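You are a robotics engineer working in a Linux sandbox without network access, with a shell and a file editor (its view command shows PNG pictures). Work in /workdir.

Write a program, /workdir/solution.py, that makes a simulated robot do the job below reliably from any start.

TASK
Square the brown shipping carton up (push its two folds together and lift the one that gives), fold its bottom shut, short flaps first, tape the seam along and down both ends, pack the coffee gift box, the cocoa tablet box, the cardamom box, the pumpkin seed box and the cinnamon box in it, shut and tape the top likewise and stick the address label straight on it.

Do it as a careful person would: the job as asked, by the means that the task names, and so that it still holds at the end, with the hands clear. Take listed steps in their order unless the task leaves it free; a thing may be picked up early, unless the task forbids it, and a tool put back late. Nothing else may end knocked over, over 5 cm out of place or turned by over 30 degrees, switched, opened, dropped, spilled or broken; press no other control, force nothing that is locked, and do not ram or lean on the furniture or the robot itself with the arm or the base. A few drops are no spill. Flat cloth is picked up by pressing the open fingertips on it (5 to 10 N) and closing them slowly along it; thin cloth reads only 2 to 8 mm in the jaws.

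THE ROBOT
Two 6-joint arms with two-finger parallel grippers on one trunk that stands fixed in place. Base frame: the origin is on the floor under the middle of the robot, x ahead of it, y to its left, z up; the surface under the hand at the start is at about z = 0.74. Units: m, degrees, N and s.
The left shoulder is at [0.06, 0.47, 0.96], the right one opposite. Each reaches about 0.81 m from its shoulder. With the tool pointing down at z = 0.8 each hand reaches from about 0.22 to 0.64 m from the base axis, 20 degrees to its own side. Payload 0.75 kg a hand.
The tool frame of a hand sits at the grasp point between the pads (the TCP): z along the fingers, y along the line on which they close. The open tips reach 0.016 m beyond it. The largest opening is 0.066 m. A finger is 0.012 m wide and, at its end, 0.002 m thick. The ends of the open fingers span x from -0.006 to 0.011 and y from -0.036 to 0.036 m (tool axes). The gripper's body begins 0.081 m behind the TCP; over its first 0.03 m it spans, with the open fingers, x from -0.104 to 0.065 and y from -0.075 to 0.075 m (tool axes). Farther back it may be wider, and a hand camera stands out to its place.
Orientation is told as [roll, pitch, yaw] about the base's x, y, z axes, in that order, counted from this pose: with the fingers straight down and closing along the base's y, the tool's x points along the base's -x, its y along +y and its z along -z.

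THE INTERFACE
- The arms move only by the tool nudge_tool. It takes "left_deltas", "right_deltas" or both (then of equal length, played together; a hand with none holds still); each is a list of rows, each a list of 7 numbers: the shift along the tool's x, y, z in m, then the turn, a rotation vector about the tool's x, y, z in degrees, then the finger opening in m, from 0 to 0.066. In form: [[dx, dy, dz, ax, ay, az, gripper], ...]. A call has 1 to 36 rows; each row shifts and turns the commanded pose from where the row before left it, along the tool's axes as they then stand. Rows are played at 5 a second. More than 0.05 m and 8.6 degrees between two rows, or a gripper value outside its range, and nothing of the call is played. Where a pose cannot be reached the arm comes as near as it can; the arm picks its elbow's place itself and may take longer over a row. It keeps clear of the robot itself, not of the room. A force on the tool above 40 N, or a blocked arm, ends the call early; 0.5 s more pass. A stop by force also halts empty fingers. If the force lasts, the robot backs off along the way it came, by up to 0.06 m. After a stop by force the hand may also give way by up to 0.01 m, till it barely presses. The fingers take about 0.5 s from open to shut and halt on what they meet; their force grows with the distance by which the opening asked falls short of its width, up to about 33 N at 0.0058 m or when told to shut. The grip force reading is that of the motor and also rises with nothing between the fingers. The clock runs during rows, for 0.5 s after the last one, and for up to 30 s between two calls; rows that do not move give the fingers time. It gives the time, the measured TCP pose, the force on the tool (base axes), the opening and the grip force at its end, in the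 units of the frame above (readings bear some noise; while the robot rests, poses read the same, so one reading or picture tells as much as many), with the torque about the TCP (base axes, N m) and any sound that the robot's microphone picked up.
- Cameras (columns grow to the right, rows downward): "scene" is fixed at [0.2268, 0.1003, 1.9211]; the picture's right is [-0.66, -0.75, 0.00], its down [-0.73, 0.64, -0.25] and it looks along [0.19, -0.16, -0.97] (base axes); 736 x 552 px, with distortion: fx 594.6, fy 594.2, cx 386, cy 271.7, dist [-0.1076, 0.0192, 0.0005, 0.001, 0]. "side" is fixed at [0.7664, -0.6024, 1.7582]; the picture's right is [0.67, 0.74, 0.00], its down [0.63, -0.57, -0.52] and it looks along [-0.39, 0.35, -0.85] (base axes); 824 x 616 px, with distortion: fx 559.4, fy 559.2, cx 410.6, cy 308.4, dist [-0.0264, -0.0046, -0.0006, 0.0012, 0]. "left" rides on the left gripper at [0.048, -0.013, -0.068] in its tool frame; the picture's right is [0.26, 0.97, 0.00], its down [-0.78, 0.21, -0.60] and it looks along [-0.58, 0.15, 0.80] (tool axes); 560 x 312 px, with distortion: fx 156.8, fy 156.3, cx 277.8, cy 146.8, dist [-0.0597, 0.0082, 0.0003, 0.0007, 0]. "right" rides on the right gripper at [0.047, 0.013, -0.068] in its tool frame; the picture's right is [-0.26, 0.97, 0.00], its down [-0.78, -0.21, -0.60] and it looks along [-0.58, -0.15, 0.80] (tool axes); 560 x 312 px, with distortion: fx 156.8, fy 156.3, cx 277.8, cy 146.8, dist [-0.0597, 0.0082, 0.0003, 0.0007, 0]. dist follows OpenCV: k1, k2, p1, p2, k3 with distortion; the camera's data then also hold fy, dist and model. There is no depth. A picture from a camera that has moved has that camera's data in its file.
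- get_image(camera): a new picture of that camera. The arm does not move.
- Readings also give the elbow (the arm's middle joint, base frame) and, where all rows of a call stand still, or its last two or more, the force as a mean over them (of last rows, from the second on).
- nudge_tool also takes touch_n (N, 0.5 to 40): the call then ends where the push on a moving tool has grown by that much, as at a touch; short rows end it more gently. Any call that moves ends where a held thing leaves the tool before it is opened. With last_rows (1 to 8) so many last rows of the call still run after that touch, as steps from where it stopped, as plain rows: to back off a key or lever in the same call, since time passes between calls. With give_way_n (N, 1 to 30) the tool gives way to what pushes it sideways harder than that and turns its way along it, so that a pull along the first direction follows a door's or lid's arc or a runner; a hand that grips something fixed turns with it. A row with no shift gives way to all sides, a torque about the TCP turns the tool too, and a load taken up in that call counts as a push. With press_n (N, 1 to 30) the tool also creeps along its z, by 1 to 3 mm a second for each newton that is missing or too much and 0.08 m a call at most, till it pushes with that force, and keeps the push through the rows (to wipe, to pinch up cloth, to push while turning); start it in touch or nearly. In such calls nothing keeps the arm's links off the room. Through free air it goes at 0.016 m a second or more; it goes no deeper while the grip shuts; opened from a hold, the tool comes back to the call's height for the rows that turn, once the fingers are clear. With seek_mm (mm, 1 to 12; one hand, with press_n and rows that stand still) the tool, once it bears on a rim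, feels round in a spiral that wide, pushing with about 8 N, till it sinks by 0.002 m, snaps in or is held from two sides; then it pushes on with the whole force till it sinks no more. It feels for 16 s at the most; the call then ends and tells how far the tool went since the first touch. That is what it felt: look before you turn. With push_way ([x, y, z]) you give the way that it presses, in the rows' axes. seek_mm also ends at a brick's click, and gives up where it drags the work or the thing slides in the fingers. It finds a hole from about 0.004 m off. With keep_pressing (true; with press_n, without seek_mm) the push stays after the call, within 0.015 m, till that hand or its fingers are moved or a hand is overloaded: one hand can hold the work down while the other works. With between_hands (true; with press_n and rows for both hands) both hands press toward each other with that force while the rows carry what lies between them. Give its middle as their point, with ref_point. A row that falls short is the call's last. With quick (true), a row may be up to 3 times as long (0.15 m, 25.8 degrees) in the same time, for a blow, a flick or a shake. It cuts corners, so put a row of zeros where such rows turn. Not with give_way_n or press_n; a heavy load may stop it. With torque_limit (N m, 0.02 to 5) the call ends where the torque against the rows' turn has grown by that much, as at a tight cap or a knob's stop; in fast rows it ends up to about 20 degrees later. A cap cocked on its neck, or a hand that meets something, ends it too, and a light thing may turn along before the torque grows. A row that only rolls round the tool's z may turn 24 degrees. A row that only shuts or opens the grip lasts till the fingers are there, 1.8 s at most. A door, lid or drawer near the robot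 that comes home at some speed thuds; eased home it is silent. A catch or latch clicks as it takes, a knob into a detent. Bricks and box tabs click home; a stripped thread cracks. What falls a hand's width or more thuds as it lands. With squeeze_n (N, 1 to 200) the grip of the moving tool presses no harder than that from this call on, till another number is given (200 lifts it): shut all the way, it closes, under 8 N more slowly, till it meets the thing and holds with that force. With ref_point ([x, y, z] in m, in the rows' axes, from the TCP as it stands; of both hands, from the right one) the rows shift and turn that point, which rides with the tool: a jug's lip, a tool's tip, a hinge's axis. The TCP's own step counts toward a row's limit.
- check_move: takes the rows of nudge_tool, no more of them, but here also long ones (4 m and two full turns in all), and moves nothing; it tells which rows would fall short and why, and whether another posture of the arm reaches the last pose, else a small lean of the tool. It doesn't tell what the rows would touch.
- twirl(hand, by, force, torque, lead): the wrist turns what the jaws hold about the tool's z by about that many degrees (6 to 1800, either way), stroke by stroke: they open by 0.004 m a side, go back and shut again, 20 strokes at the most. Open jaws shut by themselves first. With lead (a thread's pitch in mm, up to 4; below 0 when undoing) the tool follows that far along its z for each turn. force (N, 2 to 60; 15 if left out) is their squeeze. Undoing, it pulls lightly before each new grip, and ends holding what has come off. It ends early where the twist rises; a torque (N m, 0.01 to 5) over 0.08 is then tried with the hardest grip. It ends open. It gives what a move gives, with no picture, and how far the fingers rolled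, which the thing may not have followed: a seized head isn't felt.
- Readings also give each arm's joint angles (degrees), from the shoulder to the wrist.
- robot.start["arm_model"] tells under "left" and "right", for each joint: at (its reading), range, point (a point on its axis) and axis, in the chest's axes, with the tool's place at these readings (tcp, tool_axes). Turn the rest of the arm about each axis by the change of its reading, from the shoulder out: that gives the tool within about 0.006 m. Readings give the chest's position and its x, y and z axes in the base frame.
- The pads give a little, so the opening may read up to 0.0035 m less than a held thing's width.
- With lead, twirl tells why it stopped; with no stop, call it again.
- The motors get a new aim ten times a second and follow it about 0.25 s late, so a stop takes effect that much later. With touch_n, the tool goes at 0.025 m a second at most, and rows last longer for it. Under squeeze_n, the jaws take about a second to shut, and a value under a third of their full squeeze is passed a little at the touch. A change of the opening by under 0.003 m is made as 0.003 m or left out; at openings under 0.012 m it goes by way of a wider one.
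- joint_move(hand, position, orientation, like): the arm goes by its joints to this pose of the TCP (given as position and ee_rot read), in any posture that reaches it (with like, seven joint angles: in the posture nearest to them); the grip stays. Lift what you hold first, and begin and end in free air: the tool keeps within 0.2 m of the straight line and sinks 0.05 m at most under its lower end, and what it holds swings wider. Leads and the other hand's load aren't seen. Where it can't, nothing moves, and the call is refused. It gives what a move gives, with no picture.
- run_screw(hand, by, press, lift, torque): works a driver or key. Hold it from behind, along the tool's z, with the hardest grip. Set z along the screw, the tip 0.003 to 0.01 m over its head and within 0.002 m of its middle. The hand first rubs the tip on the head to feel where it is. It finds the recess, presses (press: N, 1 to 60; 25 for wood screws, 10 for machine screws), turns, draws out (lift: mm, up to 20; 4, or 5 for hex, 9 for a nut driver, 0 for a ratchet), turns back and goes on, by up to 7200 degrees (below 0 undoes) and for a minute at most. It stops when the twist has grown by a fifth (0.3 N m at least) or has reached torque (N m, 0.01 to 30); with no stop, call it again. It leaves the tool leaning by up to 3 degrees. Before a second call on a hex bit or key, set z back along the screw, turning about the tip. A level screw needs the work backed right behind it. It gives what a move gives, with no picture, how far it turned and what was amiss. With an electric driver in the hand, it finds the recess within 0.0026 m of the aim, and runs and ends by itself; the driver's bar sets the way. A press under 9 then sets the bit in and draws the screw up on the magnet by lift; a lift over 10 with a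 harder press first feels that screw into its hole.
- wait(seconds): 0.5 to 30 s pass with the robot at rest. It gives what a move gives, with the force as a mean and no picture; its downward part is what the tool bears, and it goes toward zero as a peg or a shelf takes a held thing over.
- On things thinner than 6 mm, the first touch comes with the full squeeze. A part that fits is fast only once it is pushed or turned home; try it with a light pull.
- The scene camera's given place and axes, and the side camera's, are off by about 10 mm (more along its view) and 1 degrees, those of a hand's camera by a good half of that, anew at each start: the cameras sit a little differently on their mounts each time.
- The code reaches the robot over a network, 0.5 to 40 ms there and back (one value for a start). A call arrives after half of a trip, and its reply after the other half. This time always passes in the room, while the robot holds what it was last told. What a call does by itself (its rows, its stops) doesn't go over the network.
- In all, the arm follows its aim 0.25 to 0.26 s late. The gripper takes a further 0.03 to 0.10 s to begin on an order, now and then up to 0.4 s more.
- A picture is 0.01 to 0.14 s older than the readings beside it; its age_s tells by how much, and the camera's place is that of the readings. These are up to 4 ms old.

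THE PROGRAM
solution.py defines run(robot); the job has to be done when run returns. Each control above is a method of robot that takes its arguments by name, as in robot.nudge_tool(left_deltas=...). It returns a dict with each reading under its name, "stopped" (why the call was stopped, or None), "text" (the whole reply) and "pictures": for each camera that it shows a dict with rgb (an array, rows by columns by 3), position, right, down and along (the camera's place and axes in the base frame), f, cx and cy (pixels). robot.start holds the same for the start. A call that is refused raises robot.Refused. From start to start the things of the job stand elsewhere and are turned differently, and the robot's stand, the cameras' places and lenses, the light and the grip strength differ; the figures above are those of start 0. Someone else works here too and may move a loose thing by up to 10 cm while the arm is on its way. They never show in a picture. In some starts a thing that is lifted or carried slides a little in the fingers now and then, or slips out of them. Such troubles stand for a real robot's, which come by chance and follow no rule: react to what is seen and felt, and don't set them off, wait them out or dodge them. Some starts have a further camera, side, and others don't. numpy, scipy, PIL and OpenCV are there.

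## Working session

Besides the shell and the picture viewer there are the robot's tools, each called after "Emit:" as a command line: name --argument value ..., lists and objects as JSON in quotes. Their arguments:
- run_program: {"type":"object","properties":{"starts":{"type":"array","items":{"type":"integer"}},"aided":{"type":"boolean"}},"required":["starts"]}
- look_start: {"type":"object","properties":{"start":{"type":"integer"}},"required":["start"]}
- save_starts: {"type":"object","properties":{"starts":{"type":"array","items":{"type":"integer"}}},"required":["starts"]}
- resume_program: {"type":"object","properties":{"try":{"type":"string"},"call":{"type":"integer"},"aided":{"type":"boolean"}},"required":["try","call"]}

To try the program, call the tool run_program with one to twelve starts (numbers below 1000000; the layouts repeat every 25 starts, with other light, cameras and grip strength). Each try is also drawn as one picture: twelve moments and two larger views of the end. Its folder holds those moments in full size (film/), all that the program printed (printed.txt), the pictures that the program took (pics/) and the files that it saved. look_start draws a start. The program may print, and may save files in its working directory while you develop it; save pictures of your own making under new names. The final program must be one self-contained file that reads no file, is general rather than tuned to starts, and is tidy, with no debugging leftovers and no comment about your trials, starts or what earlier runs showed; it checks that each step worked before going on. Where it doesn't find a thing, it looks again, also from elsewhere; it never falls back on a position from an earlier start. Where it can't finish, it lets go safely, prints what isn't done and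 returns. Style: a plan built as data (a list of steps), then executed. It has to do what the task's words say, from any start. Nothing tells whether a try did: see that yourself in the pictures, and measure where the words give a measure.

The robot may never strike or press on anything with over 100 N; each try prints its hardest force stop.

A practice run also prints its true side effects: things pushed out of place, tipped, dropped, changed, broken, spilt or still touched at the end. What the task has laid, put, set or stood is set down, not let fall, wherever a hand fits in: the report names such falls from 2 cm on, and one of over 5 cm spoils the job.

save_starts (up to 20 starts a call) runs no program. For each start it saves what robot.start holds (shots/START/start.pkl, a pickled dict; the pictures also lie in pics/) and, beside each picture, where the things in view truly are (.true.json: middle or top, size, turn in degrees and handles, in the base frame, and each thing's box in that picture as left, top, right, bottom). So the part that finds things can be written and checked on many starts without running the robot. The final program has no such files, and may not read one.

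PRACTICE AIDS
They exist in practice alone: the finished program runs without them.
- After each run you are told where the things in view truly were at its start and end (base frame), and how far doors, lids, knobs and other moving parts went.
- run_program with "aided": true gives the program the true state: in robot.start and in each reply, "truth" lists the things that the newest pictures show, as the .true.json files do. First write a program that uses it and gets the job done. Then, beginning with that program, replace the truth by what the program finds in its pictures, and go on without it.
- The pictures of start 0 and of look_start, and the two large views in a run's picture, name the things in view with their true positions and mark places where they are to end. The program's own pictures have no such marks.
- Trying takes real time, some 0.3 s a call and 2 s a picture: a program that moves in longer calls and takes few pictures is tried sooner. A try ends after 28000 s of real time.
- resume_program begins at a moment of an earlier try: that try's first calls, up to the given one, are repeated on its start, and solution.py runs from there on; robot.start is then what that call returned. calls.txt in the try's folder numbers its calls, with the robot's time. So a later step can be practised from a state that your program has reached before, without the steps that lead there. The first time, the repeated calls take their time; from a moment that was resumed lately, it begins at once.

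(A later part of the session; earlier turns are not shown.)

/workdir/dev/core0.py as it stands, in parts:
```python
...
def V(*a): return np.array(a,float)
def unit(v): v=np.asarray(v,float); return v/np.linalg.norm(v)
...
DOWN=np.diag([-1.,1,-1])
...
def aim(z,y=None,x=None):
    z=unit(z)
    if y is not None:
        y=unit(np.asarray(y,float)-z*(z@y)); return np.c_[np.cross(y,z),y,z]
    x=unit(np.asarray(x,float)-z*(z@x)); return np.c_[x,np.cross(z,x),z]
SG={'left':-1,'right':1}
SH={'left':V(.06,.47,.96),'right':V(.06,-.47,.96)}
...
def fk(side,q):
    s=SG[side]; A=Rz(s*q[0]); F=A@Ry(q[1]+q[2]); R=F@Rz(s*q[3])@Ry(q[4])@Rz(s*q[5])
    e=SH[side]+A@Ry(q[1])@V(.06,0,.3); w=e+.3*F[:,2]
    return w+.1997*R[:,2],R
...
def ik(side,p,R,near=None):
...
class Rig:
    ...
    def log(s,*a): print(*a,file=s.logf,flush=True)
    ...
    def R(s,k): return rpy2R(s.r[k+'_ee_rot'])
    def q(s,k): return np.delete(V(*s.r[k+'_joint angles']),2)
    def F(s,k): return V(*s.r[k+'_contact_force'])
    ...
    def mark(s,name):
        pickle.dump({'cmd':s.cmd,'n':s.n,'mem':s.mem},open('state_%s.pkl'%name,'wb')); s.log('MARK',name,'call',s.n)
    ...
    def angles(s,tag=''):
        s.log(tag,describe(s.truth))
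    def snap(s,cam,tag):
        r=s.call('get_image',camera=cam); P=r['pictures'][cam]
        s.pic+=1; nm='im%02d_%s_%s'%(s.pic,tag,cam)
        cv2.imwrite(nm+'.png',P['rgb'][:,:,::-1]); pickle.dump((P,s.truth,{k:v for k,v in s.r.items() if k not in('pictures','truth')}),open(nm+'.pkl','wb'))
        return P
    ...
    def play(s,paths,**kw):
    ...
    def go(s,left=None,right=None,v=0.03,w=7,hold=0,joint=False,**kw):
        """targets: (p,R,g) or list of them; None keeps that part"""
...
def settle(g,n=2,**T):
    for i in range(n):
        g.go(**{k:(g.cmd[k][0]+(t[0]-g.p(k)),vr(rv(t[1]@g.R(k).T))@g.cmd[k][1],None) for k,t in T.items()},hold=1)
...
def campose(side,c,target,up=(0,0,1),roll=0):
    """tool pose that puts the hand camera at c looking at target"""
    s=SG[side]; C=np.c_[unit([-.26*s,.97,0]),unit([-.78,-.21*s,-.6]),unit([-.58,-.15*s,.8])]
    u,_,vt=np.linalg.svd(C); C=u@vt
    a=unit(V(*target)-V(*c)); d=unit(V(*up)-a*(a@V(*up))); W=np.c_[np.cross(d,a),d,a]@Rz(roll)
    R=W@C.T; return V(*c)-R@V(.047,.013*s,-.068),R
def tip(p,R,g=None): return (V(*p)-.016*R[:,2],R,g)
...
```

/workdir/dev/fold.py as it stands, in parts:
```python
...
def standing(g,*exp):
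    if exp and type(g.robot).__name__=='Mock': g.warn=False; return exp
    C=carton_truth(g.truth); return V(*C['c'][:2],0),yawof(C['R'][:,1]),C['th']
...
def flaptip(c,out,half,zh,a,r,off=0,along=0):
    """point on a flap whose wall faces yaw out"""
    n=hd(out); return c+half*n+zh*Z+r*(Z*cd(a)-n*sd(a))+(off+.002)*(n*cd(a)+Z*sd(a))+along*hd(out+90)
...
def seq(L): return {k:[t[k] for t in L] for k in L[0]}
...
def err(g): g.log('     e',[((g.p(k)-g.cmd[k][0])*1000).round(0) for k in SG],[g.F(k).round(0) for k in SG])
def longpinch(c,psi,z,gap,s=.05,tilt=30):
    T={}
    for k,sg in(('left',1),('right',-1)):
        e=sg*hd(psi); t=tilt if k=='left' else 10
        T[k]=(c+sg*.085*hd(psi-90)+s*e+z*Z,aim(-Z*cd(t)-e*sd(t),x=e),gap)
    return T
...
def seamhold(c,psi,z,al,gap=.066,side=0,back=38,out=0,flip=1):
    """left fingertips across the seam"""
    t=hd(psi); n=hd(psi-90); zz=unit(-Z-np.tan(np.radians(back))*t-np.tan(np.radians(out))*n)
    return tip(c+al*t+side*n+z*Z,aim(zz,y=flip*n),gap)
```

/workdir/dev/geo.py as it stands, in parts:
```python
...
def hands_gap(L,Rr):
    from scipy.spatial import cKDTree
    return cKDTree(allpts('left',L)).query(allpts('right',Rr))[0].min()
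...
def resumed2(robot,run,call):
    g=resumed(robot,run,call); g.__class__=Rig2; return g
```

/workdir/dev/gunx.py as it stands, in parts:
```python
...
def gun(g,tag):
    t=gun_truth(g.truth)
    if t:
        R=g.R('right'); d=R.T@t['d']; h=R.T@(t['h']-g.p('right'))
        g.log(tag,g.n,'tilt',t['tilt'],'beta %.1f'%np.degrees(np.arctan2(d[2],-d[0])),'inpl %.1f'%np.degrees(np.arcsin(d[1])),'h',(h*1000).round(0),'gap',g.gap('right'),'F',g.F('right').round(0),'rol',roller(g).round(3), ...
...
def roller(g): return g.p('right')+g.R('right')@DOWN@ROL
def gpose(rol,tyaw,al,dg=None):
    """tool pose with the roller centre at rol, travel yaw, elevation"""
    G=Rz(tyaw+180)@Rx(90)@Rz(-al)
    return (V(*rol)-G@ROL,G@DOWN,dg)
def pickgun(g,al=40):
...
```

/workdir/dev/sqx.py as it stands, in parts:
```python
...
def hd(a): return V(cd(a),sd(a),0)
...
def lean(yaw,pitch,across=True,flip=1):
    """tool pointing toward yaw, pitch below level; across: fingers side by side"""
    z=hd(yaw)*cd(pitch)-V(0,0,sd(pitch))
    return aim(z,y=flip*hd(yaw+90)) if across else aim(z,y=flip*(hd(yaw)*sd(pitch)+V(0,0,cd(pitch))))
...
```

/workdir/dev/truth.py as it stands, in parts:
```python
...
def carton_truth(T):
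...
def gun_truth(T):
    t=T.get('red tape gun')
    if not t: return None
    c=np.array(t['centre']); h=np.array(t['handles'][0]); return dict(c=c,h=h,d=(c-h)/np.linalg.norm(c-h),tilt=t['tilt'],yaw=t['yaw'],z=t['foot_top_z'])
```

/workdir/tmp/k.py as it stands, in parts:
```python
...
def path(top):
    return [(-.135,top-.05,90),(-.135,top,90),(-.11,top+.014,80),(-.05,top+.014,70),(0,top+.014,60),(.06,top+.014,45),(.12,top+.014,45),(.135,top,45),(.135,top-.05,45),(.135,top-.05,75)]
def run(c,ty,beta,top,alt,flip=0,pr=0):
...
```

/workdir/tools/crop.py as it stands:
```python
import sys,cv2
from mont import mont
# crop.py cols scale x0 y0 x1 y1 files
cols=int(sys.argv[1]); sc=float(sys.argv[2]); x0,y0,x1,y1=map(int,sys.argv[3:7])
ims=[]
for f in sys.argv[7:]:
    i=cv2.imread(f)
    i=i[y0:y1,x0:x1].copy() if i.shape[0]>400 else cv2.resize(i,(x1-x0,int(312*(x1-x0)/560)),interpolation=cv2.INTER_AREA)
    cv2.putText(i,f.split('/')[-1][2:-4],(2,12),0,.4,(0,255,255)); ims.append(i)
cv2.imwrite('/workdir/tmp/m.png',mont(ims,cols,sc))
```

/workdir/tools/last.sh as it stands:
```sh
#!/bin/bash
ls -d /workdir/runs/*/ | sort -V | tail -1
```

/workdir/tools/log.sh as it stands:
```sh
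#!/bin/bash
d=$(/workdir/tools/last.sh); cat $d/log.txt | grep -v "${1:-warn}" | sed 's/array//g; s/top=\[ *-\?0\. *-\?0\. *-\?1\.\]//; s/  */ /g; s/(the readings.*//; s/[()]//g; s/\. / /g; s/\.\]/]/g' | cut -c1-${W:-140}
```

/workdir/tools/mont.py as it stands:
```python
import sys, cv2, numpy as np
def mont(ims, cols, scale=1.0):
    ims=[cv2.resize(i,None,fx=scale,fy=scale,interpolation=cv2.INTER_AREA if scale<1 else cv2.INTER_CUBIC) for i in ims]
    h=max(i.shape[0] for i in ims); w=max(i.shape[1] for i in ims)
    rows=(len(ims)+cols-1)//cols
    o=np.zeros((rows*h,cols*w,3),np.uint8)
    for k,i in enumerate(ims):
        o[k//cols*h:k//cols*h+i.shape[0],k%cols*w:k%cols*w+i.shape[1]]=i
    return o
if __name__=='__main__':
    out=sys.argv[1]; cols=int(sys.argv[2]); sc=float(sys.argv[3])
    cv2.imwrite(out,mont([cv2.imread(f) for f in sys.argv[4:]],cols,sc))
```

```bash
cd /workdir; cat > tmp/k2.py <<'E'
from k import *
run(V(.43,-.05,0),165,0,.929,0,0,1)
print(run(V(.43,-.05,0),165,0,.847,0,0,1))
for ty in (90,100,110,165,175):
  for beta in (-10,0,20):
    for y in(-.2,-.12,-.05,.03):
        r=[run(V(x,y,0),ty,beta,top,0) for x in(.41,.44) for top in(.929,.847)]
        if all(r):
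            r=np.array(r)
            if r[:,0].min()>0 and r[:,2].max()<.59: print(ty,beta,y,'margin %.0f q5 %.0f reach %.3f %.3f'%(r[:,0].min(),r[:,1].min(),r[:,2].max(),r[:,3].min()))
E
cd tmp; python k2.py
```

```text
[[ 21.  37.  73. 104.  56.  66.]
 [ 21.  34.  68.  99.  55.  75.]
 [ 25.  24.  82. 103.  51.  60.]
 [ 34.  12. 100. 114.  46.  38.]
 [ 44.   5. 112. 127.  40.  15.]
 [ 61.   0. 123. 155.  36. -24.]
 [ 72.  -1. 125. 174.  34. -40.]
 [ 74.   0. 127. 179.  37. -44.]
 [ 74.   7. 130. 179.  47. -45.]
 [ 58.   4. 125. 154.  42.   5.]]
[[ 21.  44.  76. 110.  59.  54.]
 [ 21.  39.  75. 107.  57.  61.]
 [ 25.  30.  89. 112.  55.  45.]
 [ 34.  20. 107. 124.  53.  22.]
 [ 44.  14. 119. 138.  51.  -1.]
 [ 61.  12. 128. 161.  52. -33.]
 [ 72.  10. 131. 176.  51. -42.]
 [ 74.  13. 131. 179.  54. -45.]
 [ 74.  22. 132. 179.  63. -45.]
 [ 58.  17. 128. 159.  57.  -3.]]
(np.float64(-4.43262132151429), np.float64(50.36539542381786), np.float64(0.5154858612571749), np.float64(0.3017637521718629))
90 -10 -0.2 margin 17 q5 56 reach 0.533 0.187
90 0 -0.2 margin 15 q5 42 reach 0.560 0.186
100 -10 -0.2 margin 4 q5 48 reach 0.487 0.199
100 -10 -0.12 margin 11 q5 54 reach 0.562 0.241
100 0 -0.2 margin 6 q5 31 reach 0.512 0.198
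100 0 -0.12 margin 8 q5 39 reach 0.587 0.240
100 20 -0.2 margin 14 q5 8 reach 0.572 0.227
110 -10 -0.12 margin 2 q5 46 reach 0.514 0.256
110 -10 -0.05 margin 6 q5 48 reach 0.581 0.298
110 0 -0.12 margin 4 q5 31 reach 0.538 0.254
165 -10 -0.2 margin 18 q5 53 reach 0.502 0.162
165 -10 -0.12 margin 8 q5 51 reach 0.515 0.233
165 -10 -0.05 margin 4 q5 47 reach 0.535 0.300
165 -10 0.03 margin 1 q5 42 reach 0.568 0.377
165 0 -0.2 margin 3 q5 34 reach 0.511 0.153
175 -10 -0.2 margin 15 q5 68 reach 0.542 0.146
175 -10 -0.12 margin 16 q5 60 reach 0.556 0.207
175 -10 -0.05 margin 11 q5 55 reach 0.578 0.268
175 0 -0.2 margin 11 q5 48 reach 0.550 0.127
175 0 -0.12 margin 17 q5 42 reach 0.564 0.193
175 0 -0.05 margin 11 q5 39 reach 0.585 0.258
```

```bash
cd /workdir; cat >> dev/fold.py <<'E'
def reachz(side,ptip,z,way,maxr=.565):
    """lean z further along way until the wrist is within reach"""
    for d in np.arange(0,1.5,.02):
        zz=unit(unit(z)-d*way)
        if np.linalg.norm(ptip-.2157*zz-SH[side])<maxr: break
    return zz
def longs3(c,psi,zh,a,r,off=0,dz=0,al=0):
    T={}; o=np.interp(a,[0,45,90],[28,24,14]); t=hd(psi); n=hd(psi-90)
    p=flaptip(c,psi-90,.085,zh,a,r,off+.002)+dz*Z+al*t; z=unit(-Z-np.tan(np.radians(25))*t-np.tan(np.radians(o))*n)
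    T['left']=tip(p,aim(reachz('left',p,z,t),y=n),0)
    p=flaptip(c,psi+90,.085,zh,a,r,off+.004)+dz*Z-al*t
    T['right']=tip(p,lean(psi-90,90-o-8),0)
    return T
E
cat > solution.py <<'E'
import sys; sys.path.insert(0,'/workdir/dev')
from fold import *
from gunx import *
def run(robot):
    g=resumed2(robot,'040_start0',108); g.snap('side','a'); g.angles('s')
    c,psi,th=standing(g); PS=170
    T=longpinch(c,psi,.99,.04,.07); U={k:(t[0]-.07*t[1][:,2],t[1],.04) for k,t in T.items()}
    g.go(**U,joint=True,hold=1); settle(g,1,**U); g.go(**T,v=.01,hold=1); g.go(**longpinch(c,psi,.99,0,.07),hold=3)
    c1=V(.43,-.08,0)
    g.go(**seq([longpinch(c+(c1-c)*u,psi+(PS-psi)*u,1.005,0,.07) for u in(0,.25,.5,.75,1)]),v=.012,w=5,hold=1)
    g.go(**longpinch(c1,PS,.982,0,.07),v=.005,hold=1); T=longpinch(c1,PS,.982,.03,.07); g.go(**T,hold=2); g.angles('turned')
    g.go(**{k:(t[0]-.08*t[1][:,2],None) for k,t in T.items()}); g.mark('turned')
    c,psi,th=standing(g,c1,PS,90); L=lambda *x,**k:longs3(c,psi,.927,*x,**k); t=hd(psi); n=hd(psi-90)
    g.go(**L(0,.065,.03,.06),joint=True); T=L(0,.065,.015); g.go(**T,hold=1); settle(g,1,**T); g.mark('pre')
    for a,al in ((0,0),(30,0),(60,0),(80,.02),(100,.035)):
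        g.go(**L(a,.062,al=al),v=.006,hold=1); g.angles('L%d'%a)
    g.log('DRY gap',hands_gap(g.cmd['left'],g.cmd['right']))
    g.go(right=tip(c-.04*n-.035*t+.912*Z,lean(psi-90,60),0),left=seamhold(c,psi,.912,.04,0,.02,out=14),v=.006,hold=1); g.angles('slide'); err(g)
    g.go(left=seamhold(c,psi,.922,.05,.05,.0,out=14),v=.006,hold=3); g.angles('open')
    g.go(left=seamhold(c,psi,.912,.05,.05,-.004,out=0),v=.006,hold=1); g.angles('level'); err(g)
    g.go(right=tip(c-.09*n-.05*t+1.03*Z,lean(psi-90,60),0),v=.015,hold=1); g.angles('free'); err(g); g.mark('held')
    g.go(right=(V(.40,-.42,.98),DOWN,.05),joint=True)
    pickgun(g,40); g.go(right=(g.cmd['right'][0]+.08*Z,None)); g.mark('gun')
    T=gpose(c-.165*t+.90*Z,psi,90)
    g.go(right=T,joint=True,v=.015,w=5,hold=1); settle(g,1,right=T); gun(g,'pre'); g.mark('pre'); g.snap('side','pre')
E
N=30 python tools/dry.py 2>/dev/null| tail -12
```

```text
   warn 113 l finger-bb:1@0
   warn 113 r finger-fb:0@0
   warn 114 l finger-bb:1@0
   warn 114 r finger-fb:0@0
   warn 115 l finger-fb:1@4
   warn 116 l finger-fb:-2@0
[(12, 'run'), (126, 'go')] RuntimeError('unreach right [ 0.4933 -0.1775  1.0345] None')
```

```bash
cd /workdir; python - <<'E'
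s=open('dev/fold.py').read()
s=s.replace("""e=sg*hd(psi); t=tilt if k=='left' else 10
        T[k]=(c+sg*.085*hd(psi-90)+s*e+z*Z""","""e=sg*hd(psi); t=tilt if k=='left' else -8
        T[k]=(c+sg*.085*hd(psi-90)+(s*.6 if k=='left' else .03)*e+z*Z""")
open('dev/fold.py','w').write(s)
E
N=30 python tools/dry.py 2>/dev/null| grep -v finger- | tail -12
```

```text
DRY gap 0.004083759251843231
dry ok
```

Emit:
resume_program --try "040_start0" --call 108 --aided true

```text
start 0: the program ran to its end; ended at 235 s after 40 calls; force stops 0; side effects: enc carton back bottom is still touched; enc carton front bottom is still touched; enc gun is still touched; picture: runs/044_start0/film.png
truly, at the start (base frame, m): coffee gift box middle [0.403, 0.417, 0.76], turned -174.0 degrees; brown shipping carton inside top [0.425, -0.035, 0.828], turned -90.0 degrees; cocoa tablet box middle [0.345, 0.258, 0.758], turned -48.0 degrees; cardamom box middle [0.481, 0.371, 0.755], turned 174.0 degrees; pumpkin seed box middle [0.378, -0.599, 0.756], turned -132.0 degrees; cinnamon box middle [0.569, -0.592, 0.754], turned 11.0 degrees; address label middle [0.58, 0.21, 0.815], turned -90.0 degrees; brown shipping carton back bottom flap middle [0.376, -0.205, 0.752], turned to 0.0 degrees (shut 90.0, open 0.0); brown shipping carton left bottom flap middle [0.38, 0.0, 0.749], turned to 0.0 degrees (shut 90.0, open 0.0); brown shipping carton right bottom flap middle [0.38, -0.24, 0.745], turned to -0.0 degrees (shut 90.0, open 0.0); brown shipping carton back wall middle [0.47, -0.205, 0.752], turned to 178.0 degrees (shut 90.0, open 0.0); brown shipping carton right wall middle [0.47, -0.24, 0.745], turned to 2.0 degrees (shut 90.0, open 0.0); brown shipping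 carton front bottom flap middle [0.376, -0.035, 0.742], turned to 0.0 degrees (shut 90.0, open 0.0); brown shipping carton left wall middle [0.47, 0.0, 0.749], turned to 2.0 degrees (shut 90.0, open 0.0); brown shipping carton back top flap middle [0.564, -0.205, 0.752], turned to 0.0 degrees (shut 90.0, open 0.0); brown shipping carton right top flap middle [0.56, -0.24, 0.745], turned to -0.0 degrees (shut 90.0, open 0.0)
truly, at the end (base frame, m): brown shipping carton middle [0.428, -0.182, 0.876], turned -11.0 degrees; coffee gift box middle [0.403, 0.417, 0.76], turned -174.0 degrees; brown shipping carton inside top [0.444, -0.097, 0.921], turned -11.0 degrees; cocoa tablet box middle [0.345, 0.258, 0.758], turned -48.0 degrees; cardamom box middle [0.481, 0.371, 0.755], turned 174.0 degrees; pumpkin seed box middle [0.378, -0.599, 0.756], turned -132.0 degrees; cinnamon box middle [0.569, -0.592, 0.754], turned 11.0 degrees; address label middle [0.58, 0.21, 0.815], turned -90.0 degrees; brown shipping carton left bottom flap middle [0.364, -0.08, 0.92], turned to 93.2 degrees (shut 90.0, open 0.0); brown shipping carton back bottom flap middle [0.446, -0.053, 0.927], turned to 89.9 degrees (shut 90.0, open 0.0); red tape gun middle [0.641, -0.122, 1.031], turned 157.0 degrees; brown shipping carton front bottom flap middle [0.436, -0.14, 0.926], turned to 90.4 degrees (shut 90.0, open 0.0); brown shipping carton left wall middle [0.321, -0.073, 0.876], turned to 92.1 degrees (shut 90.0, open 0.0); brown shipping carton back wall middle [0.454, -0.01, 0.876], turned to 87.9 degrees (shut 90.0, open 0.0); brown shipping carton right bottom flap middle [0.518, -0.113, 0.92], turned to 93.8 degrees (shut 90.0, open 0.0); brown shipping carton left top flap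 middle [0.321, -0.073, 0.786], turned to -1.2 degrees (shut 90.0, open 0.0)
truly, parts that move: brown shipping carton back bottom flap turns from 90 (shut) to 0 (open) degrees: 0 at the start, -2.6 to 90.4 on the way, 89.9 at the end; brown shipping carton left bottom flap turns from 90 (shut) to 0 (open) degrees: 0 at the start, 0 to 104 on the way, 93.2 at the end; brown shipping carton right bottom flap turns from 90 (shut) to 0 (open) degrees: -0 at the start, -0 to 104.5 on the way, 93.8 at the end; brown shipping carton back wall turns from 90 (shut) to 0 (open) degrees: 178 at the start, 87.9 to 178 on the way, 87.9 at the end; brown shipping carton right wall turns from 90 (shut) to 0 (open) degrees: 2 at the start, 2 to 92.1 on the way, 92.1 at the end; brown shipping carton front bottom flap turns from 90 (shut) to 0 (open) degrees: 0 at the start, -1.4 to 90.4 on the way, 90.4 at the end; brown shipping carton left wall turns from 90 (shut) to 0 (open) degrees: 2 at the start, 2 to 92.1 on the way, 92.1 at the end; brown shipping carton back top flap turns from 90 (shut) to 0 (open) degrees: 0 at the start, -3.4 to 0.3 on the way, -3.4 at the end
```

```bash
cd /workdir; W=150 tools/log.sh 'warn\|^roll'
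```

```text
s th=87.7 c=[ 0.409 -0.016 0.876] long=[-0.06 1 -0 ] bb=-3 fb=-1 lb=104 rb=104 rt=1
turned th=87.7 c=[ 0.435 -0.084 0.876] long=[-0.98 0.18 -0 ] bb=1 fb=1 lb=93 rb=94 ft=1
MARK turned call 117
MARK pre call 120
L0 th=87.7 c=[ 0.435 -0.084 0.876] long=[-0.98 0.18 -0 ] bb=1 fb=1 lb=93 rb=94 ft=1
L30 th=87.7 c=[ 0.44 -0.085 0.876] long=[-0.98 0.21 0 ] bb=21 fb=22 lb=93 rb=94 ft=1
L60 th=87.7 c=[ 0.44 -0.085 0.876] long=[-0.98 0.2 0 ] bb=52 fb=51 lb=93 rb=94 ft=1
L80 th=92.1 c=[ 0.444 -0.083 0.876] long=[-0.98 0.19 0 ] bb=67 fb=72 lb=93 rb=94 ft=-0
L100 th=92.1 c=[ 0.444 -0.083 0.876] long=[-0.98 0.18 0 ] bb=90 fb=90 lb=93 rb=94 ft=-0
DRY gap 0.004083759251843229
slide th=92.1 c=[ 0.443 -0.089 0.876] long=[-0.98 0.18 0 ] bb=90 fb=90 lb=93 rb=94 ft=4
 e [[12., -0., 21], [-1., 12., 22]] [[ 10., -12., 13], [ 5., 9., 17]]
open th=92.1 c=[ 0.443 -0.087 0.876] long=[-0.98 0.19 0 ] bb=90 fb=90 lb=93 rb=94 ft=2
level th=92.1 c=[ 0.443 -0.088 0.876] long=[-0.98 0.19 0 ] bb=90 fb=90 lb=93 rb=94 ft=3
 e [[11., 4., 20], [-1., 10., 22]] [[-4., 19., 7], [-1., 3., 17]]
free th=92.1 c=[ 0.441 -0.096 0.876] long=[-0.98 0.19 -0 ] bb=90 fb=90 lb=93 rb=94 lt=-1
 e [[ 7., -0., 20], [ 0., 0., -16]] [[-3., 10., 7], [-1., -1., -7]]
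MARK held call 129
shut 137 tilt 0 beta 0.1 inpl 9.2 h [45 2 -3] gap 0.0217 F [3 1 6] rol [ 0.619 -0.459 0.766] e [2 4 4]
MARK gun call 145
pre 147 tilt 91 beta 1.3 inpl 7.9 h [45 2 -3] gap 0.0217 F [-18 -5 -5] rol [ 0.598 -0.115 0.896] e [ 2 -3 -13]
MARK pre call 147
```

```bash
cd /workdir; cat > solution.py <<'E'
import sys; sys.path.insert(0,'/workdir/dev')
from fold import *
from gunx import *
def run(robot):
    g=resumed2(robot,'044_start0',147); g.warn=False; g.snap('side','a'); g.angles('s')
    c,psi,th=standing(g); t=hd(psi); n=hd(psi-90)
    def rel(tag):
        r=roller(g)-c; G=gun_truth(g.truth); d=g.R('right').T@G['d'] if G else V(0,0,0); C=carton_truth(g.truth)
        g.log(tag,g.n,'rol',(V(r@t,r@n,r[2])*1000).round(0),'F',V(g.F('right')@t,g.F('right')@n,g.F('right')[2]).round(0),'in %.0f'%np.degrees(np.arcsin(d[1])),'be %.0f'%np.degrees(np.arctan2(d[2],-d[0])),'c',((C['c']-c)[:2]*1000).round(0),{k:round(v) for k,v in C['fl'].items() if k in('bb','fb')})
    T=gpose(c-.15*t+.875*Z,psi,90); g.go(right=(T[0]+.02*Z,T[1]),v=.01,hold=1); settle(g,2,right=T); rel('near')
    b=g.cmd['right'][0]-T[0]
    def mv(a,z,al,tag='',dz=0,**k):
        T=gpose(c+a*t+z*Z,psi,al); g.go(right=(T[0]+b+dz*Z,T[1]),v=.005,w=3,hold=1,**k); rel(tag)
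    mv(-.115,.875,90,'press')
    mv(-.115,.925,90,'up',.012)
    mv(-.105,.935,85,'corner',.012); mv(-.09,.925,80,'top')
    mv(-.03,.915,75,'top'); g.mark('mid')
    g.go(left=seamhold(c,psi,.97,.07,.05,0),v=.008,hold=1); rel('lift'); g.snap('side','lift')
    H=lambda z:tip(c+.06*n+.0*t+z*Z,aim(-Z-.6*n-.3*t,y=-t),.05)
    g.go(left=seamhold(c,psi,.97,.07,.05,.1,out=20)); g.go(left=H(.97)); g.log('DRY',g.q('left').round(0)); g.go(left=H(.912),v=.008,hold=1); rel('side'); g.mark('side')
    mv(.03,.915,65,'top'); mv(.09,.915,50,'top'); g.snap('side','top'); mv(.115,.92,45,'top'); g.mark('end'); mv(.125,.915,45,'corner'); mv(.115,.90,45,'down'); mv(.11,.87,45,'down'); g.snap('side','down'); g.mark('down')
    for al in (55,65,75,85): mv(.11,.87,al,'cut%d'%al)
    g.snap('side','cut'); mv(.15,.87,80,'off'); mv(.16,.97,80,'off'); g.snap('side','off');g.snap('left','off')
E
N=30 python tools/dry.py 2>/dev/null| tail -3
```

```text
DRY [ 47.  38.  54.  17.  58. -55.]
dry ok
```

Emit:
resume_program --try "044_start0" --call 147 --aided true

```text
start 0: the program ran to its end; ended at 294 s after 31 calls; force stops 0; side effects: enc carton back bottom is still touched; enc gun is still touched; picture: runs/045_start0/film.png
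truly, at the start (base frame, m): coffee gift box middle [0.403, 0.417, 0.76], turned -174.0 degrees; brown shipping carton inside top [0.425, -0.035, 0.828], turned -90.0 degrees; cocoa tablet box middle [0.345, 0.258, 0.758], turned -48.0 degrees; cardamom box middle [0.481, 0.371, 0.755], turned 174.0 degrees; pumpkin seed box middle [0.378, -0.599, 0.756], turned -132.0 degrees; cinnamon box middle [0.569, -0.592, 0.754], turned 11.0 degrees; address label middle [0.58, 0.21, 0.815], turned -90.0 degrees; brown shipping carton back bottom flap middle [0.376, -0.205, 0.752], turned to 0.0 degrees (shut 90.0, open 0.0); brown shipping carton left bottom flap middle [0.38, 0.0, 0.749], turned to 0.0 degrees (shut 90.0, open 0.0); brown shipping carton right bottom flap middle [0.38, -0.24, 0.745], turned to -0.0 degrees (shut 90.0, open 0.0); brown shipping carton back wall middle [0.47, -0.205, 0.752], turned to 178.0 degrees (shut 90.0, open 0.0); brown shipping carton right wall middle [0.47, -0.24, 0.745], turned to 2.0 degrees (shut 90.0, open 0.0); brown shipping carton front bottom flap middle [0.376, -0.035, 0.742], turned to 0.0 degrees (shut 90.0, open 0.0); brown shipping carton left wall middle [0.47, 0.0, 0.749], turned to 2.0 degrees (shut 90.0, open 0.0); brown shipping carton back top flap middle [0.564, -0.205, 0.752], turned to 0.0 degrees (shut 90.0, open 0.0); brown shipping carton right top flap middle [0.56, -0.24, 0.745], turned to -0.0 degrees (shut 90.0, open 0.0)
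truly, at the end (base frame, m): brown shipping carton middle [0.427, -0.183, 0.876], turned -11.0 degrees; coffee gift box middle [0.403, 0.417, 0.76], turned -174.0 degrees; brown shipping carton inside top [0.444, -0.098, 0.921], turned -11.0 degrees; cocoa tablet box middle [0.345, 0.258, 0.758], turned -48.0 degrees; cardamom box middle [0.481, 0.371, 0.755], turned 174.0 degrees; pumpkin seed box middle [0.378, -0.599, 0.756], turned -132.0 degrees; cinnamon box middle [0.569, -0.592, 0.754], turned 11.0 degrees; address label middle [0.58, 0.21, 0.815], turned -90.0 degrees; brown shipping carton back bottom flap middle [0.446, -0.054, 0.927], turned to 90.2 degrees (shut 90.0, open 0.0); red tape gun middle [0.295, -0.073, 1.124], turned -62.0 degrees; brown shipping carton back wall middle [0.454, -0.012, 0.876], turned to 88.0 degrees (shut 90.0, open 0.0); brown shipping carton left bottom flap middle [0.364, -0.081, 0.92], turned to 93.5 degrees (shut 90.0, open 0.0); brown shipping carton front bottom flap middle [0.436, -0.141, 0.926], turned to 90.2 degrees (shut 90.0, open 0.0); brown shipping carton right bottom flap middle [0.518, -0.114, 0.92], turned to 93.8 degrees (shut 90.0, open 0.0); brown shipping carton left wall middle [0.321, -0.074, 0.876], turned to 92.0 degrees (shut 90.0, open 0.0); brown shipping carton right wall middle [0.561, -0.121, 0.876], turned to 92.0 degrees (shut 90.0, open 0.0)
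truly, parts that move: brown shipping carton back bottom flap turns from 90 (shut) to 0 (open) degrees: 0 at the start, -2.6 to 90.4 on the way, 90.2 at the end; brown shipping carton left bottom flap turns from 90 (shut) to 0 (open) degrees: 0 at the start, 0 to 104 on the way, 93.5 at the end; brown shipping carton right bottom flap turns from 90 (shut) to 0 (open) degrees: -0 at the start, -0 to 104.5 on the way, 93.8 at the end; brown shipping carton back wall turns from 90 (shut) to 0 (open) degrees: 178 at the start, 87.9 to 178 on the way, 88 at the end; brown shipping carton right wall turns from 90 (shut) to 0 (open) degrees: 2 at the start, 2 to 92.1 on the way, 92 at the end; brown shipping carton front bottom flap turns from 90 (shut) to 0 (open) degrees: 0 at the start, -1.4 to 90.4 on the way, 90.2 at the end; brown shipping carton left wall turns from 90 (shut) to 0 (open) degrees: 2 at the start, 2 to 92.1 on the way, 92 at the end; brown shipping carton back top flap turns from 90 (shut) to 0 (open) degrees: 0 at the start, -3.4 to 0.3 on the way, -0.8 at the end
```

```bash
cd /workdir; W=150 tools/log.sh 'warn\|^roll'; cd runs/045_start0; PYTHONPATH=../../tools python ../../tools/crop.py 3 1.3 330 60 640 400 im0[2-6]*side.png im07*
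```

```text
s th=92.1 c=[ 0.441 -0.096 0.876] long=[-0.98 0.19 0 ] bb=90 fb=90 lb=93 rb=94 lt=-1
near 151 rol [-150 0 877] F [-12 6 -7] in 8 be 1 c [0 0] {'bb': 90, 'fb': 90}
press 152 rol [-123 -10 881] F [-22 8 -6] in 15 be 4 c [-0 -0] {'bb': 90, 'fb': 90}
SND 153 heard: rip, rip
up 153 rol [-121 -11 934] F [ -4 0 -11] in 16 be 4 c [-0 -1] {'bb': 90, 'fb': 90}
corner 154 rol [-99 -4 953] F [-16 9 -3] in 7 be 4 c [-0 -0] {'bb': 90, 'fb': 90}
SND 155 heard: snap, rip
top 155 rol [-85 -3 950] F [-12 6 2] in 8 be 4 c [-0 -0] {'bb': 90, 'fb': 90}
SND 156 heard: rip, rip, rip
top 156 rol [-27 -2 950] F [-10 6 4] in 7 be 4 c [-0 -0] {'bb': 90, 'fb': 90}
MARK mid call 156
lift 157 rol [-25 0 951] F [-7 5 4] in 8 be 4 c [1 3] {'bb': 90, 'fb': 90}
DRY [ 48 37 55 17 58 -54]
side 161 rol [-24 -0 950] F [-6 3 3] in 7 be 4 c [-0 -2] {'bb': 90, 'fb': 90}
MARK side call 161
SND 162 heard: rip
top 162 rol [ 29 -3 949] F [-9 5 3] in 9 be -3 c [-0 -1] {'bb': 90, 'fb': 90}
top 163 rol [ 92 0 948] F [-6 9 0] in 9 be -4 c [-0 -1] {'bb': 90, 'fb': 90}
SND 165 heard: snap
top 165 rol [123 -1 945] F [-4 9 -4] in 9 be -5 c [-0 -1] {'bb': 90, 'fb': 90}
MARK end call 165
corner 166 rol [134 -2 939] F [-3 8 -4] in 8 be -5 c [-0 -1] {'bb': 90, 'fb': 90}
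down 167 rol [130 1 936] F [3 0 4] in 7 be -5 c [-0 -1] {'bb': 90, 'fb': 90}
down 168 rol [131 14 934] F [10 2 17] in 8 be -10 c [-0 -1] {'bb': 90, 'fb': 90}
MARK down call 169
cut55 170 rol [131 15 934] F [12 0 13] in 9 be -11 c [-0 -1] {'bb': 90, 'fb': 90}
cut65 171 rol [127 11 934] F [ 9 -6 14] in 9 be -9 c [-0 -1] {'bb': 90, 'fb': 90}
cut75 172 rol [122 8 935] F [ 9 -6 14] in 8 be -8 c [-0 -1] {'bb': 90, 'fb': 90}
cut85 173 rol [119 8 935] F [ 6 -5 17] in 8 be -8 c [-0 -1] {'bb': 90, 'fb': 90}
off 175 rol [145 10 931] F [-6 6 16] in 14 be -9 c [-0 -1] {'bb': 90, 'fb': 90}
off 176 rol [168 -4 984] F [ -1 -1 -10] in 7 be -4 c [-0 -1] {'bb': 90, 'fb': 90}Traceback (most recent call last):
  File "/workdir/runs/045_start0/../../tools/crop.py", line 1, in <module>
    import sys,cv2
ModuleNotFoundError: No module named 'cv2'
```

View /workdir/tmp/m.png

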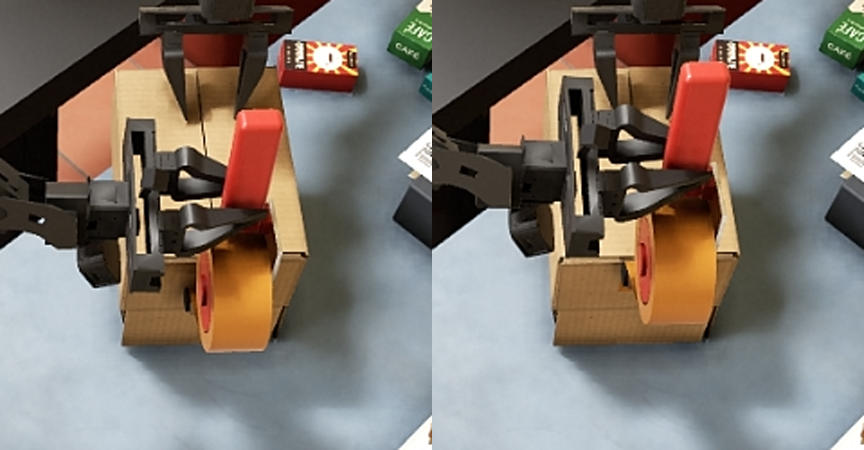

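```bash
cd /workdir; python tools/crop.py 3 1.3 330 60 640 400 runs/045_start0/im0[2-6]*side.png runs/045_start0/im07*png
```

```text
(no output)
```

View /workdir/tmp/m.png

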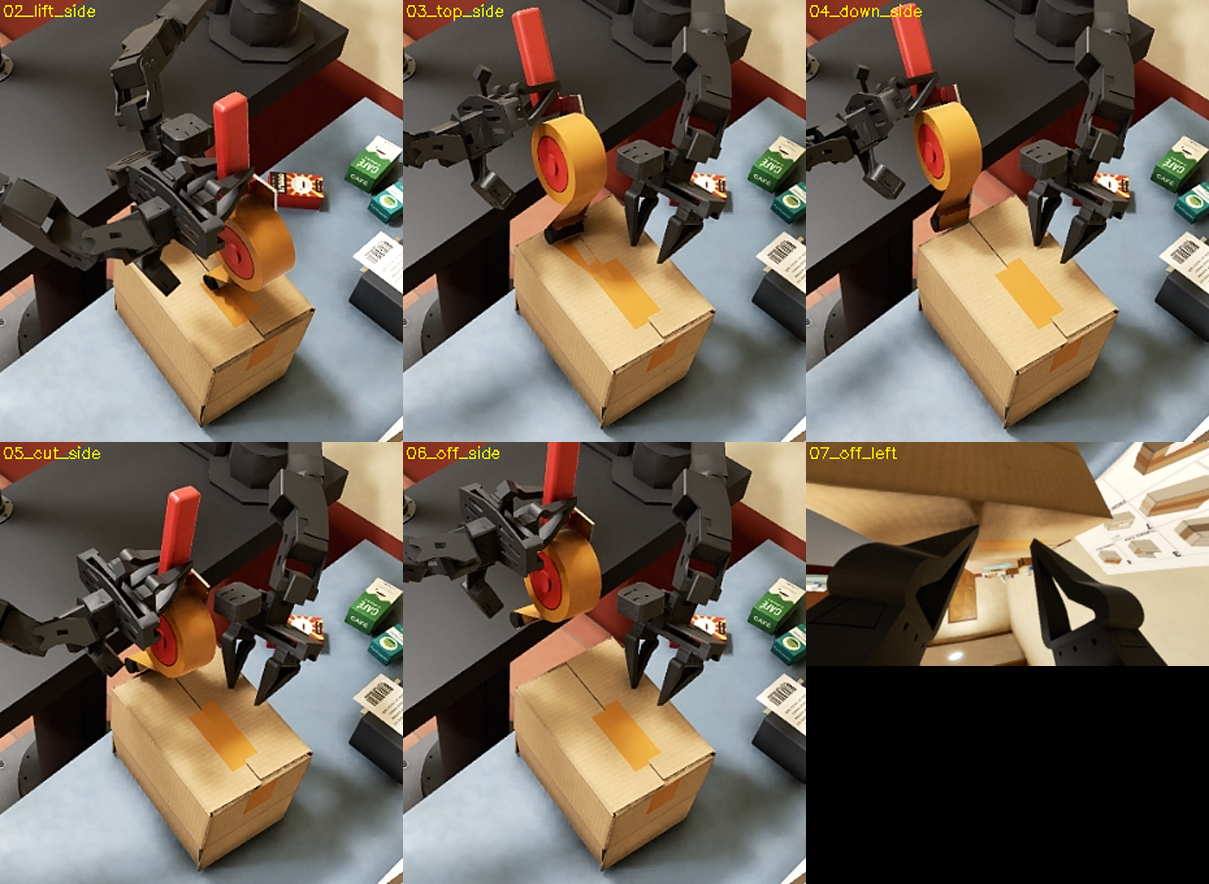

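```bash
cd /workdir; ls runs/01[0-9]_*/im*png runs/02[0-2]*/im*png | tr '\n' ' ' | sed 's/runs\///g' | cut -c1-2500; cat tools/ortho.py | head -20
```

```text
010_start0/im01_a_scene.png 011_start8/im01_a_scene.png 012_start8/im01_a_scene.png 012_start8/im02_90_side.png 012_start8/im03_90_scene.png 012_start8/im04_e_side.png 012_start8/im05_e_scene.png 013_start0/im01_x_side.png 013_start0/im02_xc_side.png 014_start0/im01_y_side.png 014_start0/im02_y2_side.png 014_start0/im03_x2_side.png 014_start0/im04_z_side.png 015_start8/im01_a_side.png 015_start8/im02_e_side.png 016_start0/im01_a_side.png 016_start0/im02_down_right.png 016_start0/im03_shut_right.png 016_start0/im04_up_right.png 016_start0/im05_up_side.png 017_start0/im01_a_side.png 018_start0/im01_a_side.png 018_start0/im02_up_right.png 018_start0/im03_up_side.png 018_start0/im04_vert_right.png 018_start0/im05_vert_side.png 019_start0/im01_a_side.png 019_start0/im02_up_side.png 019_start0/im03_up_right.png 019_start0/im04_over_left.png 019_start0/im05_over_side.png 020_start0/im01_a_side.png 020_start0/im02_press_left.png 020_start0/im03_pull_left.png 020_start0/im04_pull_side.png 020_start0/im05_lift_left.png 020_start0/im06_lift_side.png 021_start0/im01_a_side.png 021_start0/im02_pull_side.png 021_start0/im03_lift_left.png 021_start0/im04_lift_side.png 021_start0/im05_pull_side.png 021_start0/im06_lift_left.png 021_start0/im07_lift_side.png 022_start0/im01_a_scene.png 022_start0/im02_pop_side.png 022_start0/im03_hold_side.png 022_start0/im04_e_side.png 022_start0/im05_e_side.png 
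import sys; sys.path.insert(0,'/workdir/dev')
from core0 import *
def ortho(P,x0,x1,y0,y1,z,res,grid=None):
    xs=np.arange(x1,x0,-res); ys=np.arange(y1,y0,-res)
    X,Y=np.meshgrid(xs,ys,indexing='ij'); uv=project(P,np.c_[X.ravel(),Y.ravel(),np.full(X.size,z)]).reshape(*X.shape,2).astype(np.float32)
    im=cv2.remap(np.ascontiguousarray(P['rgb'][:,:,::-1]),uv[...,0],uv[...,1],cv2.INTER_CUBIC)
    if grid:
        for x in np.arange(np.ceil(x0/grid)*grid,x1,grid):
            r=int((x1-x)/res); im[r,::4]=(255,255,255); cv2.putText(im,'%.2f'%x,(0,r),0,.4,(0,255,255))
        for y in np.arange(np.ceil(y0/grid)*grid,y1,grid):
            c=int((y1-y)/res); im[::4,min(c,im.shape[1]-1)]=(255,255,255); cv2.putText(im,'%.2f'%y,(c,10),0,.4,(0,255,255))
    return im
```

```bash
cd /workdir; cat > solution.py <<'E'
import sys; sys.path.insert(0,'/workdir/dev')
from fold import *
from gunx import *
def run(robot):
    g=resumed2(robot,'045_start0',178); g.warn=False
    g.go(left=(g.cmd['left'][0]+V(0,.1,.1),None,.066)); 
    rol=V(.40,-.02,1.03)
    g.go(right=gpose(rol,170,40),v=.02,joint=True,hold=2); rol=roller(g); G=g.R('right')@DOWN
    tg=rol+G@V(-.03,.02,0)
    for i,c in enumerate((V(0,0,-.15),V(.08,.03,-.12),V(0,-.1,-.12))):
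        p,R=campose('left',tg+G@c*V(1,1,1)*(1 if (G@c)[1]>0 else -1),tg+V(0,0,-.03),up=(0,0,-1))
        g.log('DRY',ik('left',p,R),hands_gap((p,R,.066),g.cmd['right']))
        g.go(left=(p,R,.066),joint=True,hold=2); g.snap('left','g%d'%i)
    g.snap('side','g')
E
N=30 python tools/dry.py 2>/dev/null| tail -5
```

```text
DRY [ 33.187   36.0346  96.6133 123.7307  91.7579  27.6252] 0.13724262664310938
DRY [ 34.1243  68.1072  40.7614 122.7766 108.8008  64.9121] 0.15330257625725746
[(13, 'run'), (116, 'go')] RuntimeError('unreach left [0.4318 0.0261 1.0368] [ 34.1243  68.1072  40.7614 122.7766 108.8008  64.9121]')
```

```bash
cd /workdir; cat > solution.py <<'E'
import sys; sys.path.insert(0,'/workdir/dev')
from fold import *
from gunx import *
def run(robot):
    g=resumed2(robot,'045_start0',178); g.warn=False
    g.go(left=(g.cmd['left'][0]+V(0,.1,.1),None,.066)); 
    rol=V(.40,-.02,1.05)
    g.go(right=gpose(rol,170,40),v=.02,joint=True,hold=2); rol=roller(g); G=g.R('right')@DOWN
    tg=rol+G@V(-.02,.01,0)
    p,R=campose('left',tg+.125*hd(80),tg+V(0,0,-.03),up=(0,0,-1))
    g.go(left=(p,R,.066),joint=True,hold=2); g.snap('left','g0')
    for i,(ty,al) in enumerate(((150,40),(130,40),(130,80))):
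        g.go(right=gpose(rol,ty,al),joint=True,hold=2); g.log('DRY',hands_gap((p,R,.066),g.cmd['right'])); g.snap('left','g%d'%(i+1))
E
N=30 python tools/dry.py 2>/dev/null| tail -5
```

```text
DRY 0.11707671970257619
DRY 0.100409188740925
DRY 0.12018161612081964
dry ok
```

Emit:
resume_program --try "045_start0" --call 178 --aided true

```text
start 0: the program ran to its end; ended at 320 s after 11 calls; force stops 0; side effects: enc gun is still touched; picture: runs/046_start0/film.png
truly, at the start (base frame, m): coffee gift box middle [0.403, 0.417, 0.76], turned -174.0 degrees; brown shipping carton inside top [0.425, -0.035, 0.828], turned -90.0 degrees; cocoa tablet box middle [0.345, 0.258, 0.758], turned -48.0 degrees; cardamom box middle [0.481, 0.371, 0.755], turned 174.0 degrees; pumpkin seed box middle [0.378, -0.599, 0.756], turned -132.0 degrees; cinnamon box middle [0.569, -0.592, 0.754], turned 11.0 degrees; address label middle [0.58, 0.21, 0.815], turned -90.0 degrees; brown shipping carton back bottom flap middle [0.376, -0.205, 0.752], turned to 0.0 degrees (shut 90.0, open 0.0); brown shipping carton left bottom flap middle [0.38, 0.0, 0.749], turned to 0.0 degrees (shut 90.0, open 0.0); brown shipping carton right bottom flap middle [0.38, -0.24, 0.745], turned to -0.0 degrees (shut 90.0, open 0.0); brown shipping carton back wall middle [0.47, -0.205, 0.752], turned to 178.0 degrees (shut 90.0, open 0.0); brown shipping carton right wall middle [0.47, -0.24, 0.745], turned to 2.0 degrees (shut 90.0, open 0.0); brown shipping carton front bottom flap middle [0.376, -0.035, 0.742], turned to 0.0 degrees (shut 90.0, open 0.0); brown shipping carton left wall middle [0.47, 0.0, 0.749], turned to 2.0 degrees (shut 90.0, open 0.0);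 brown shipping carton back top flap middle [0.564, -0.205, 0.752], turned to 0.0 degrees (shut 90.0, open 0.0); brown shipping carton right top flap middle [0.56, -0.24, 0.745], turned to -0.0 degrees (shut 90.0, open 0.0)
truly, at the end (base frame, m): brown shipping carton middle [0.416, -0.178, 0.876], turned -10.0 degrees; coffee gift box middle [0.403, 0.417, 0.76], turned -174.0 degrees; brown shipping carton inside top [0.431, -0.093, 0.921], turned -10.0 degrees; cocoa tablet box middle [0.345, 0.258, 0.758], turned -48.0 degrees; cardamom box middle [0.481, 0.371, 0.755], turned 174.0 degrees; pumpkin seed box middle [0.378, -0.599, 0.756], turned -132.0 degrees; cinnamon box middle [0.569, -0.592, 0.754], turned 11.0 degrees; address label middle [0.58, 0.21, 0.815], turned -90.0 degrees; red tape gun middle [0.387, -0.014, 1.155], turned 166.0 degrees; brown shipping carton back bottom flap middle [0.433, -0.049, 0.927], turned to 90.2 degrees (shut 90.0, open 0.0); brown shipping carton left bottom flap middle [0.351, -0.077, 0.921], turned to 93.1 degrees (shut 90.0, open 0.0); brown shipping carton back wall middle [0.441, -0.006, 0.876], turned to 88.0 degrees (shut 90.0, open 0.0); brown shipping carton front bottom flap middle [0.424, -0.136, 0.927], turned to 90.2 degrees (shut 90.0, open 0.0); brown shipping carton left wall middle [0.309, -0.071, 0.876], turned to 92.0 degrees (shut 90.0, open 0.0); brown shipping carton right bottom flap middle [0.506, -0.108, 0.92], turned to 93.6 degrees (shut 90.0, open 0.0); brown shipping carton right wall middle [0.548, -0.114, 0.876], turned to 92.0 degrees (shut 90.0, open 0.0)
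truly, parts that move: brown shipping carton back bottom flap turns from 90 (shut) to 0 (open) degrees: 0 at the start, 0 to 90.2 on the way, 90.2 at the end; brown shipping carton left bottom flap turns from 90 (shut) to 0 (open) degrees: 0 at the start, 0 to 93.7 on the way, 93.1 at the end; brown shipping carton right bottom flap turns from 90 (shut) to 0 (open) degrees: -0 at the start, -0 to 93.8 on the way, 93.6 at the end; brown shipping carton back wall turns from 90 (shut) to 0 (open) degrees: 178 at the start, 87.9 to 178 on the way, 88 at the end; brown shipping carton right wall turns from 90 (shut) to 0 (open) degrees: 2 at the start, 2 to 92.1 on the way, 92 at the end; brown shipping carton front bottom flap turns from 90 (shut) to 0 (open) degrees: 0 at the start, 0 to 90.4 on the way, 90.2 at the end; brown shipping carton left wall turns from 90 (shut) to 0 (open) degrees: 2 at the start, 2 to 92.1 on the way, 92 at the end; brown shipping carton back top flap turns from 90 (shut) to 0 (open) degrees: 0 at the start, -0.8 to 1 on the way, 1 at the end
```

```bash
cd /workdir; python - <<'E'
import cv2,glob,numpy as np
f=sorted(glob.glob('runs/046_start0/im*left.png'))
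o=[cv2.resize(cv2.imread(x)[::-1,::-1][90:312,150:410],None,fx=2.2,fy=2.2,interpolation=cv2.INTER_CUBIC) for x in f]
o=[(255*(i/255.)**.65).astype('uint8') for i in o]
cv2.imwrite('tmp/m.png',np.vstack([np.hstack(o[:2]),np.hstack(o[2:])]))
E
```

```text
(no output)
```

View /workdir/tmp/m.png

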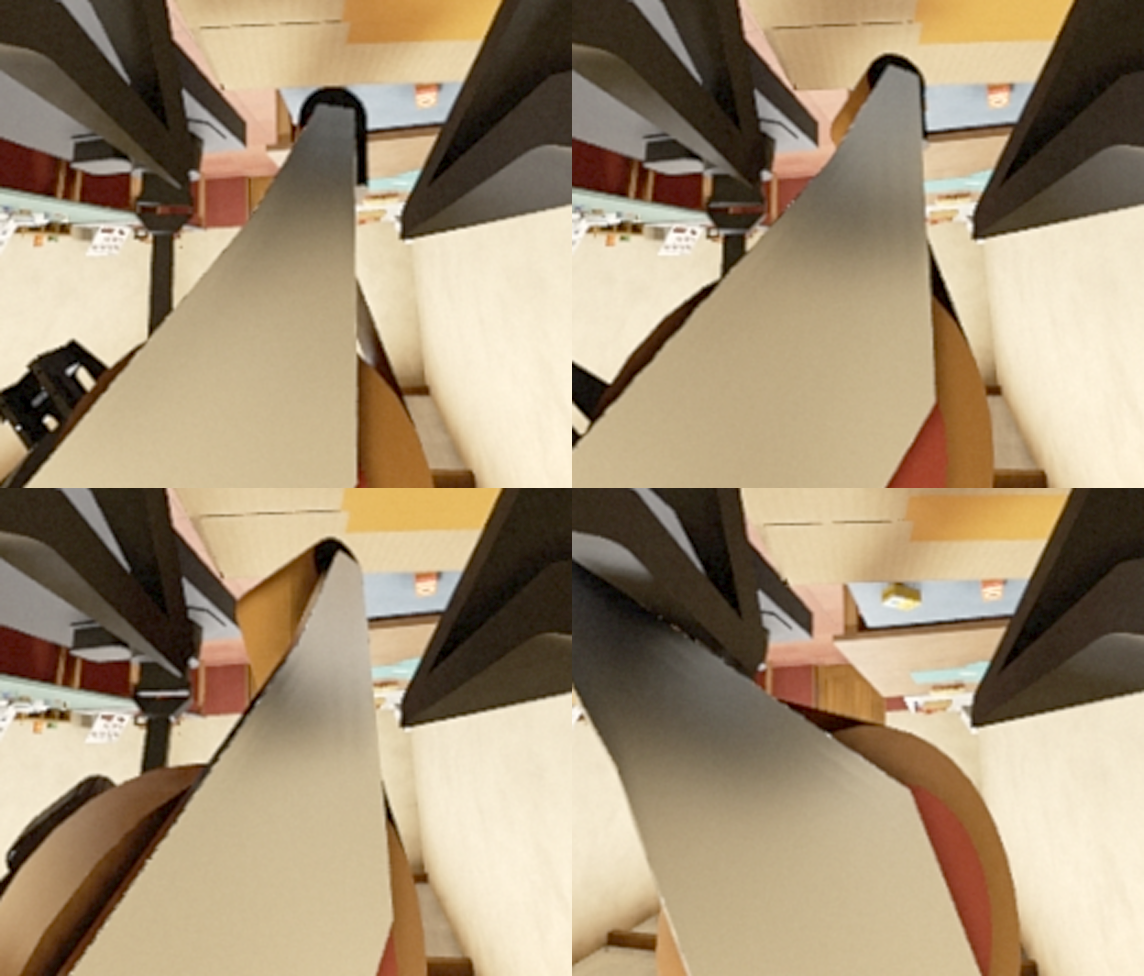

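```bash
cd /workdir; cat > solution.py <<'E'
import sys; sys.path.insert(0,'/workdir/dev')
from core0 import *
def run(robot):
    g=Rig(robot); rng=np.random.default_rng(1); D=[]
    Q={k:V(10,0,80,0,60,0) for k in SG}
    g.go(**{k:(*fk(k,Q[k]),.03) for k in SG},joint=True,hold=1)
    for i in range(60):
        while 1:
            q=V(rng.uniform(-20,30),rng.uniform(-25,40),rng.uniform(45,115),rng.uniform(-100,100),rng.uniform(25,100),rng.uniform(-90,90)) if i%3==0 else Q['left']+rng.choice([-1,1],6)*rng.uniform(0,6,6)
            if all(fk('right',Q['left']+(q-Q['left'])*u)[0][2]>.95 for u in np.linspace(0,1,9)) and q[4]>15 and q[2]>35: break
        n=int(np.abs(q-Q['left']).max()/3)+1
        g.play({k:[(*fk(k,Q[k]+(q-Q[k])*u),.03) for u in list(np.arange(1,n+1)/n)+[1]] for k in SG})
        for k in SG: D.append((k,Q[k],q,g.q(k),g.p(k),g.R(k),g.F(k),V(*g.r[k+'_ft_torque']))); Q[k]=q
    pickle.dump(D,open('joints.pkl','wb'))
E
python tools/dry.py 2>/dev/null| tail -5
```

```text
dry ok
```

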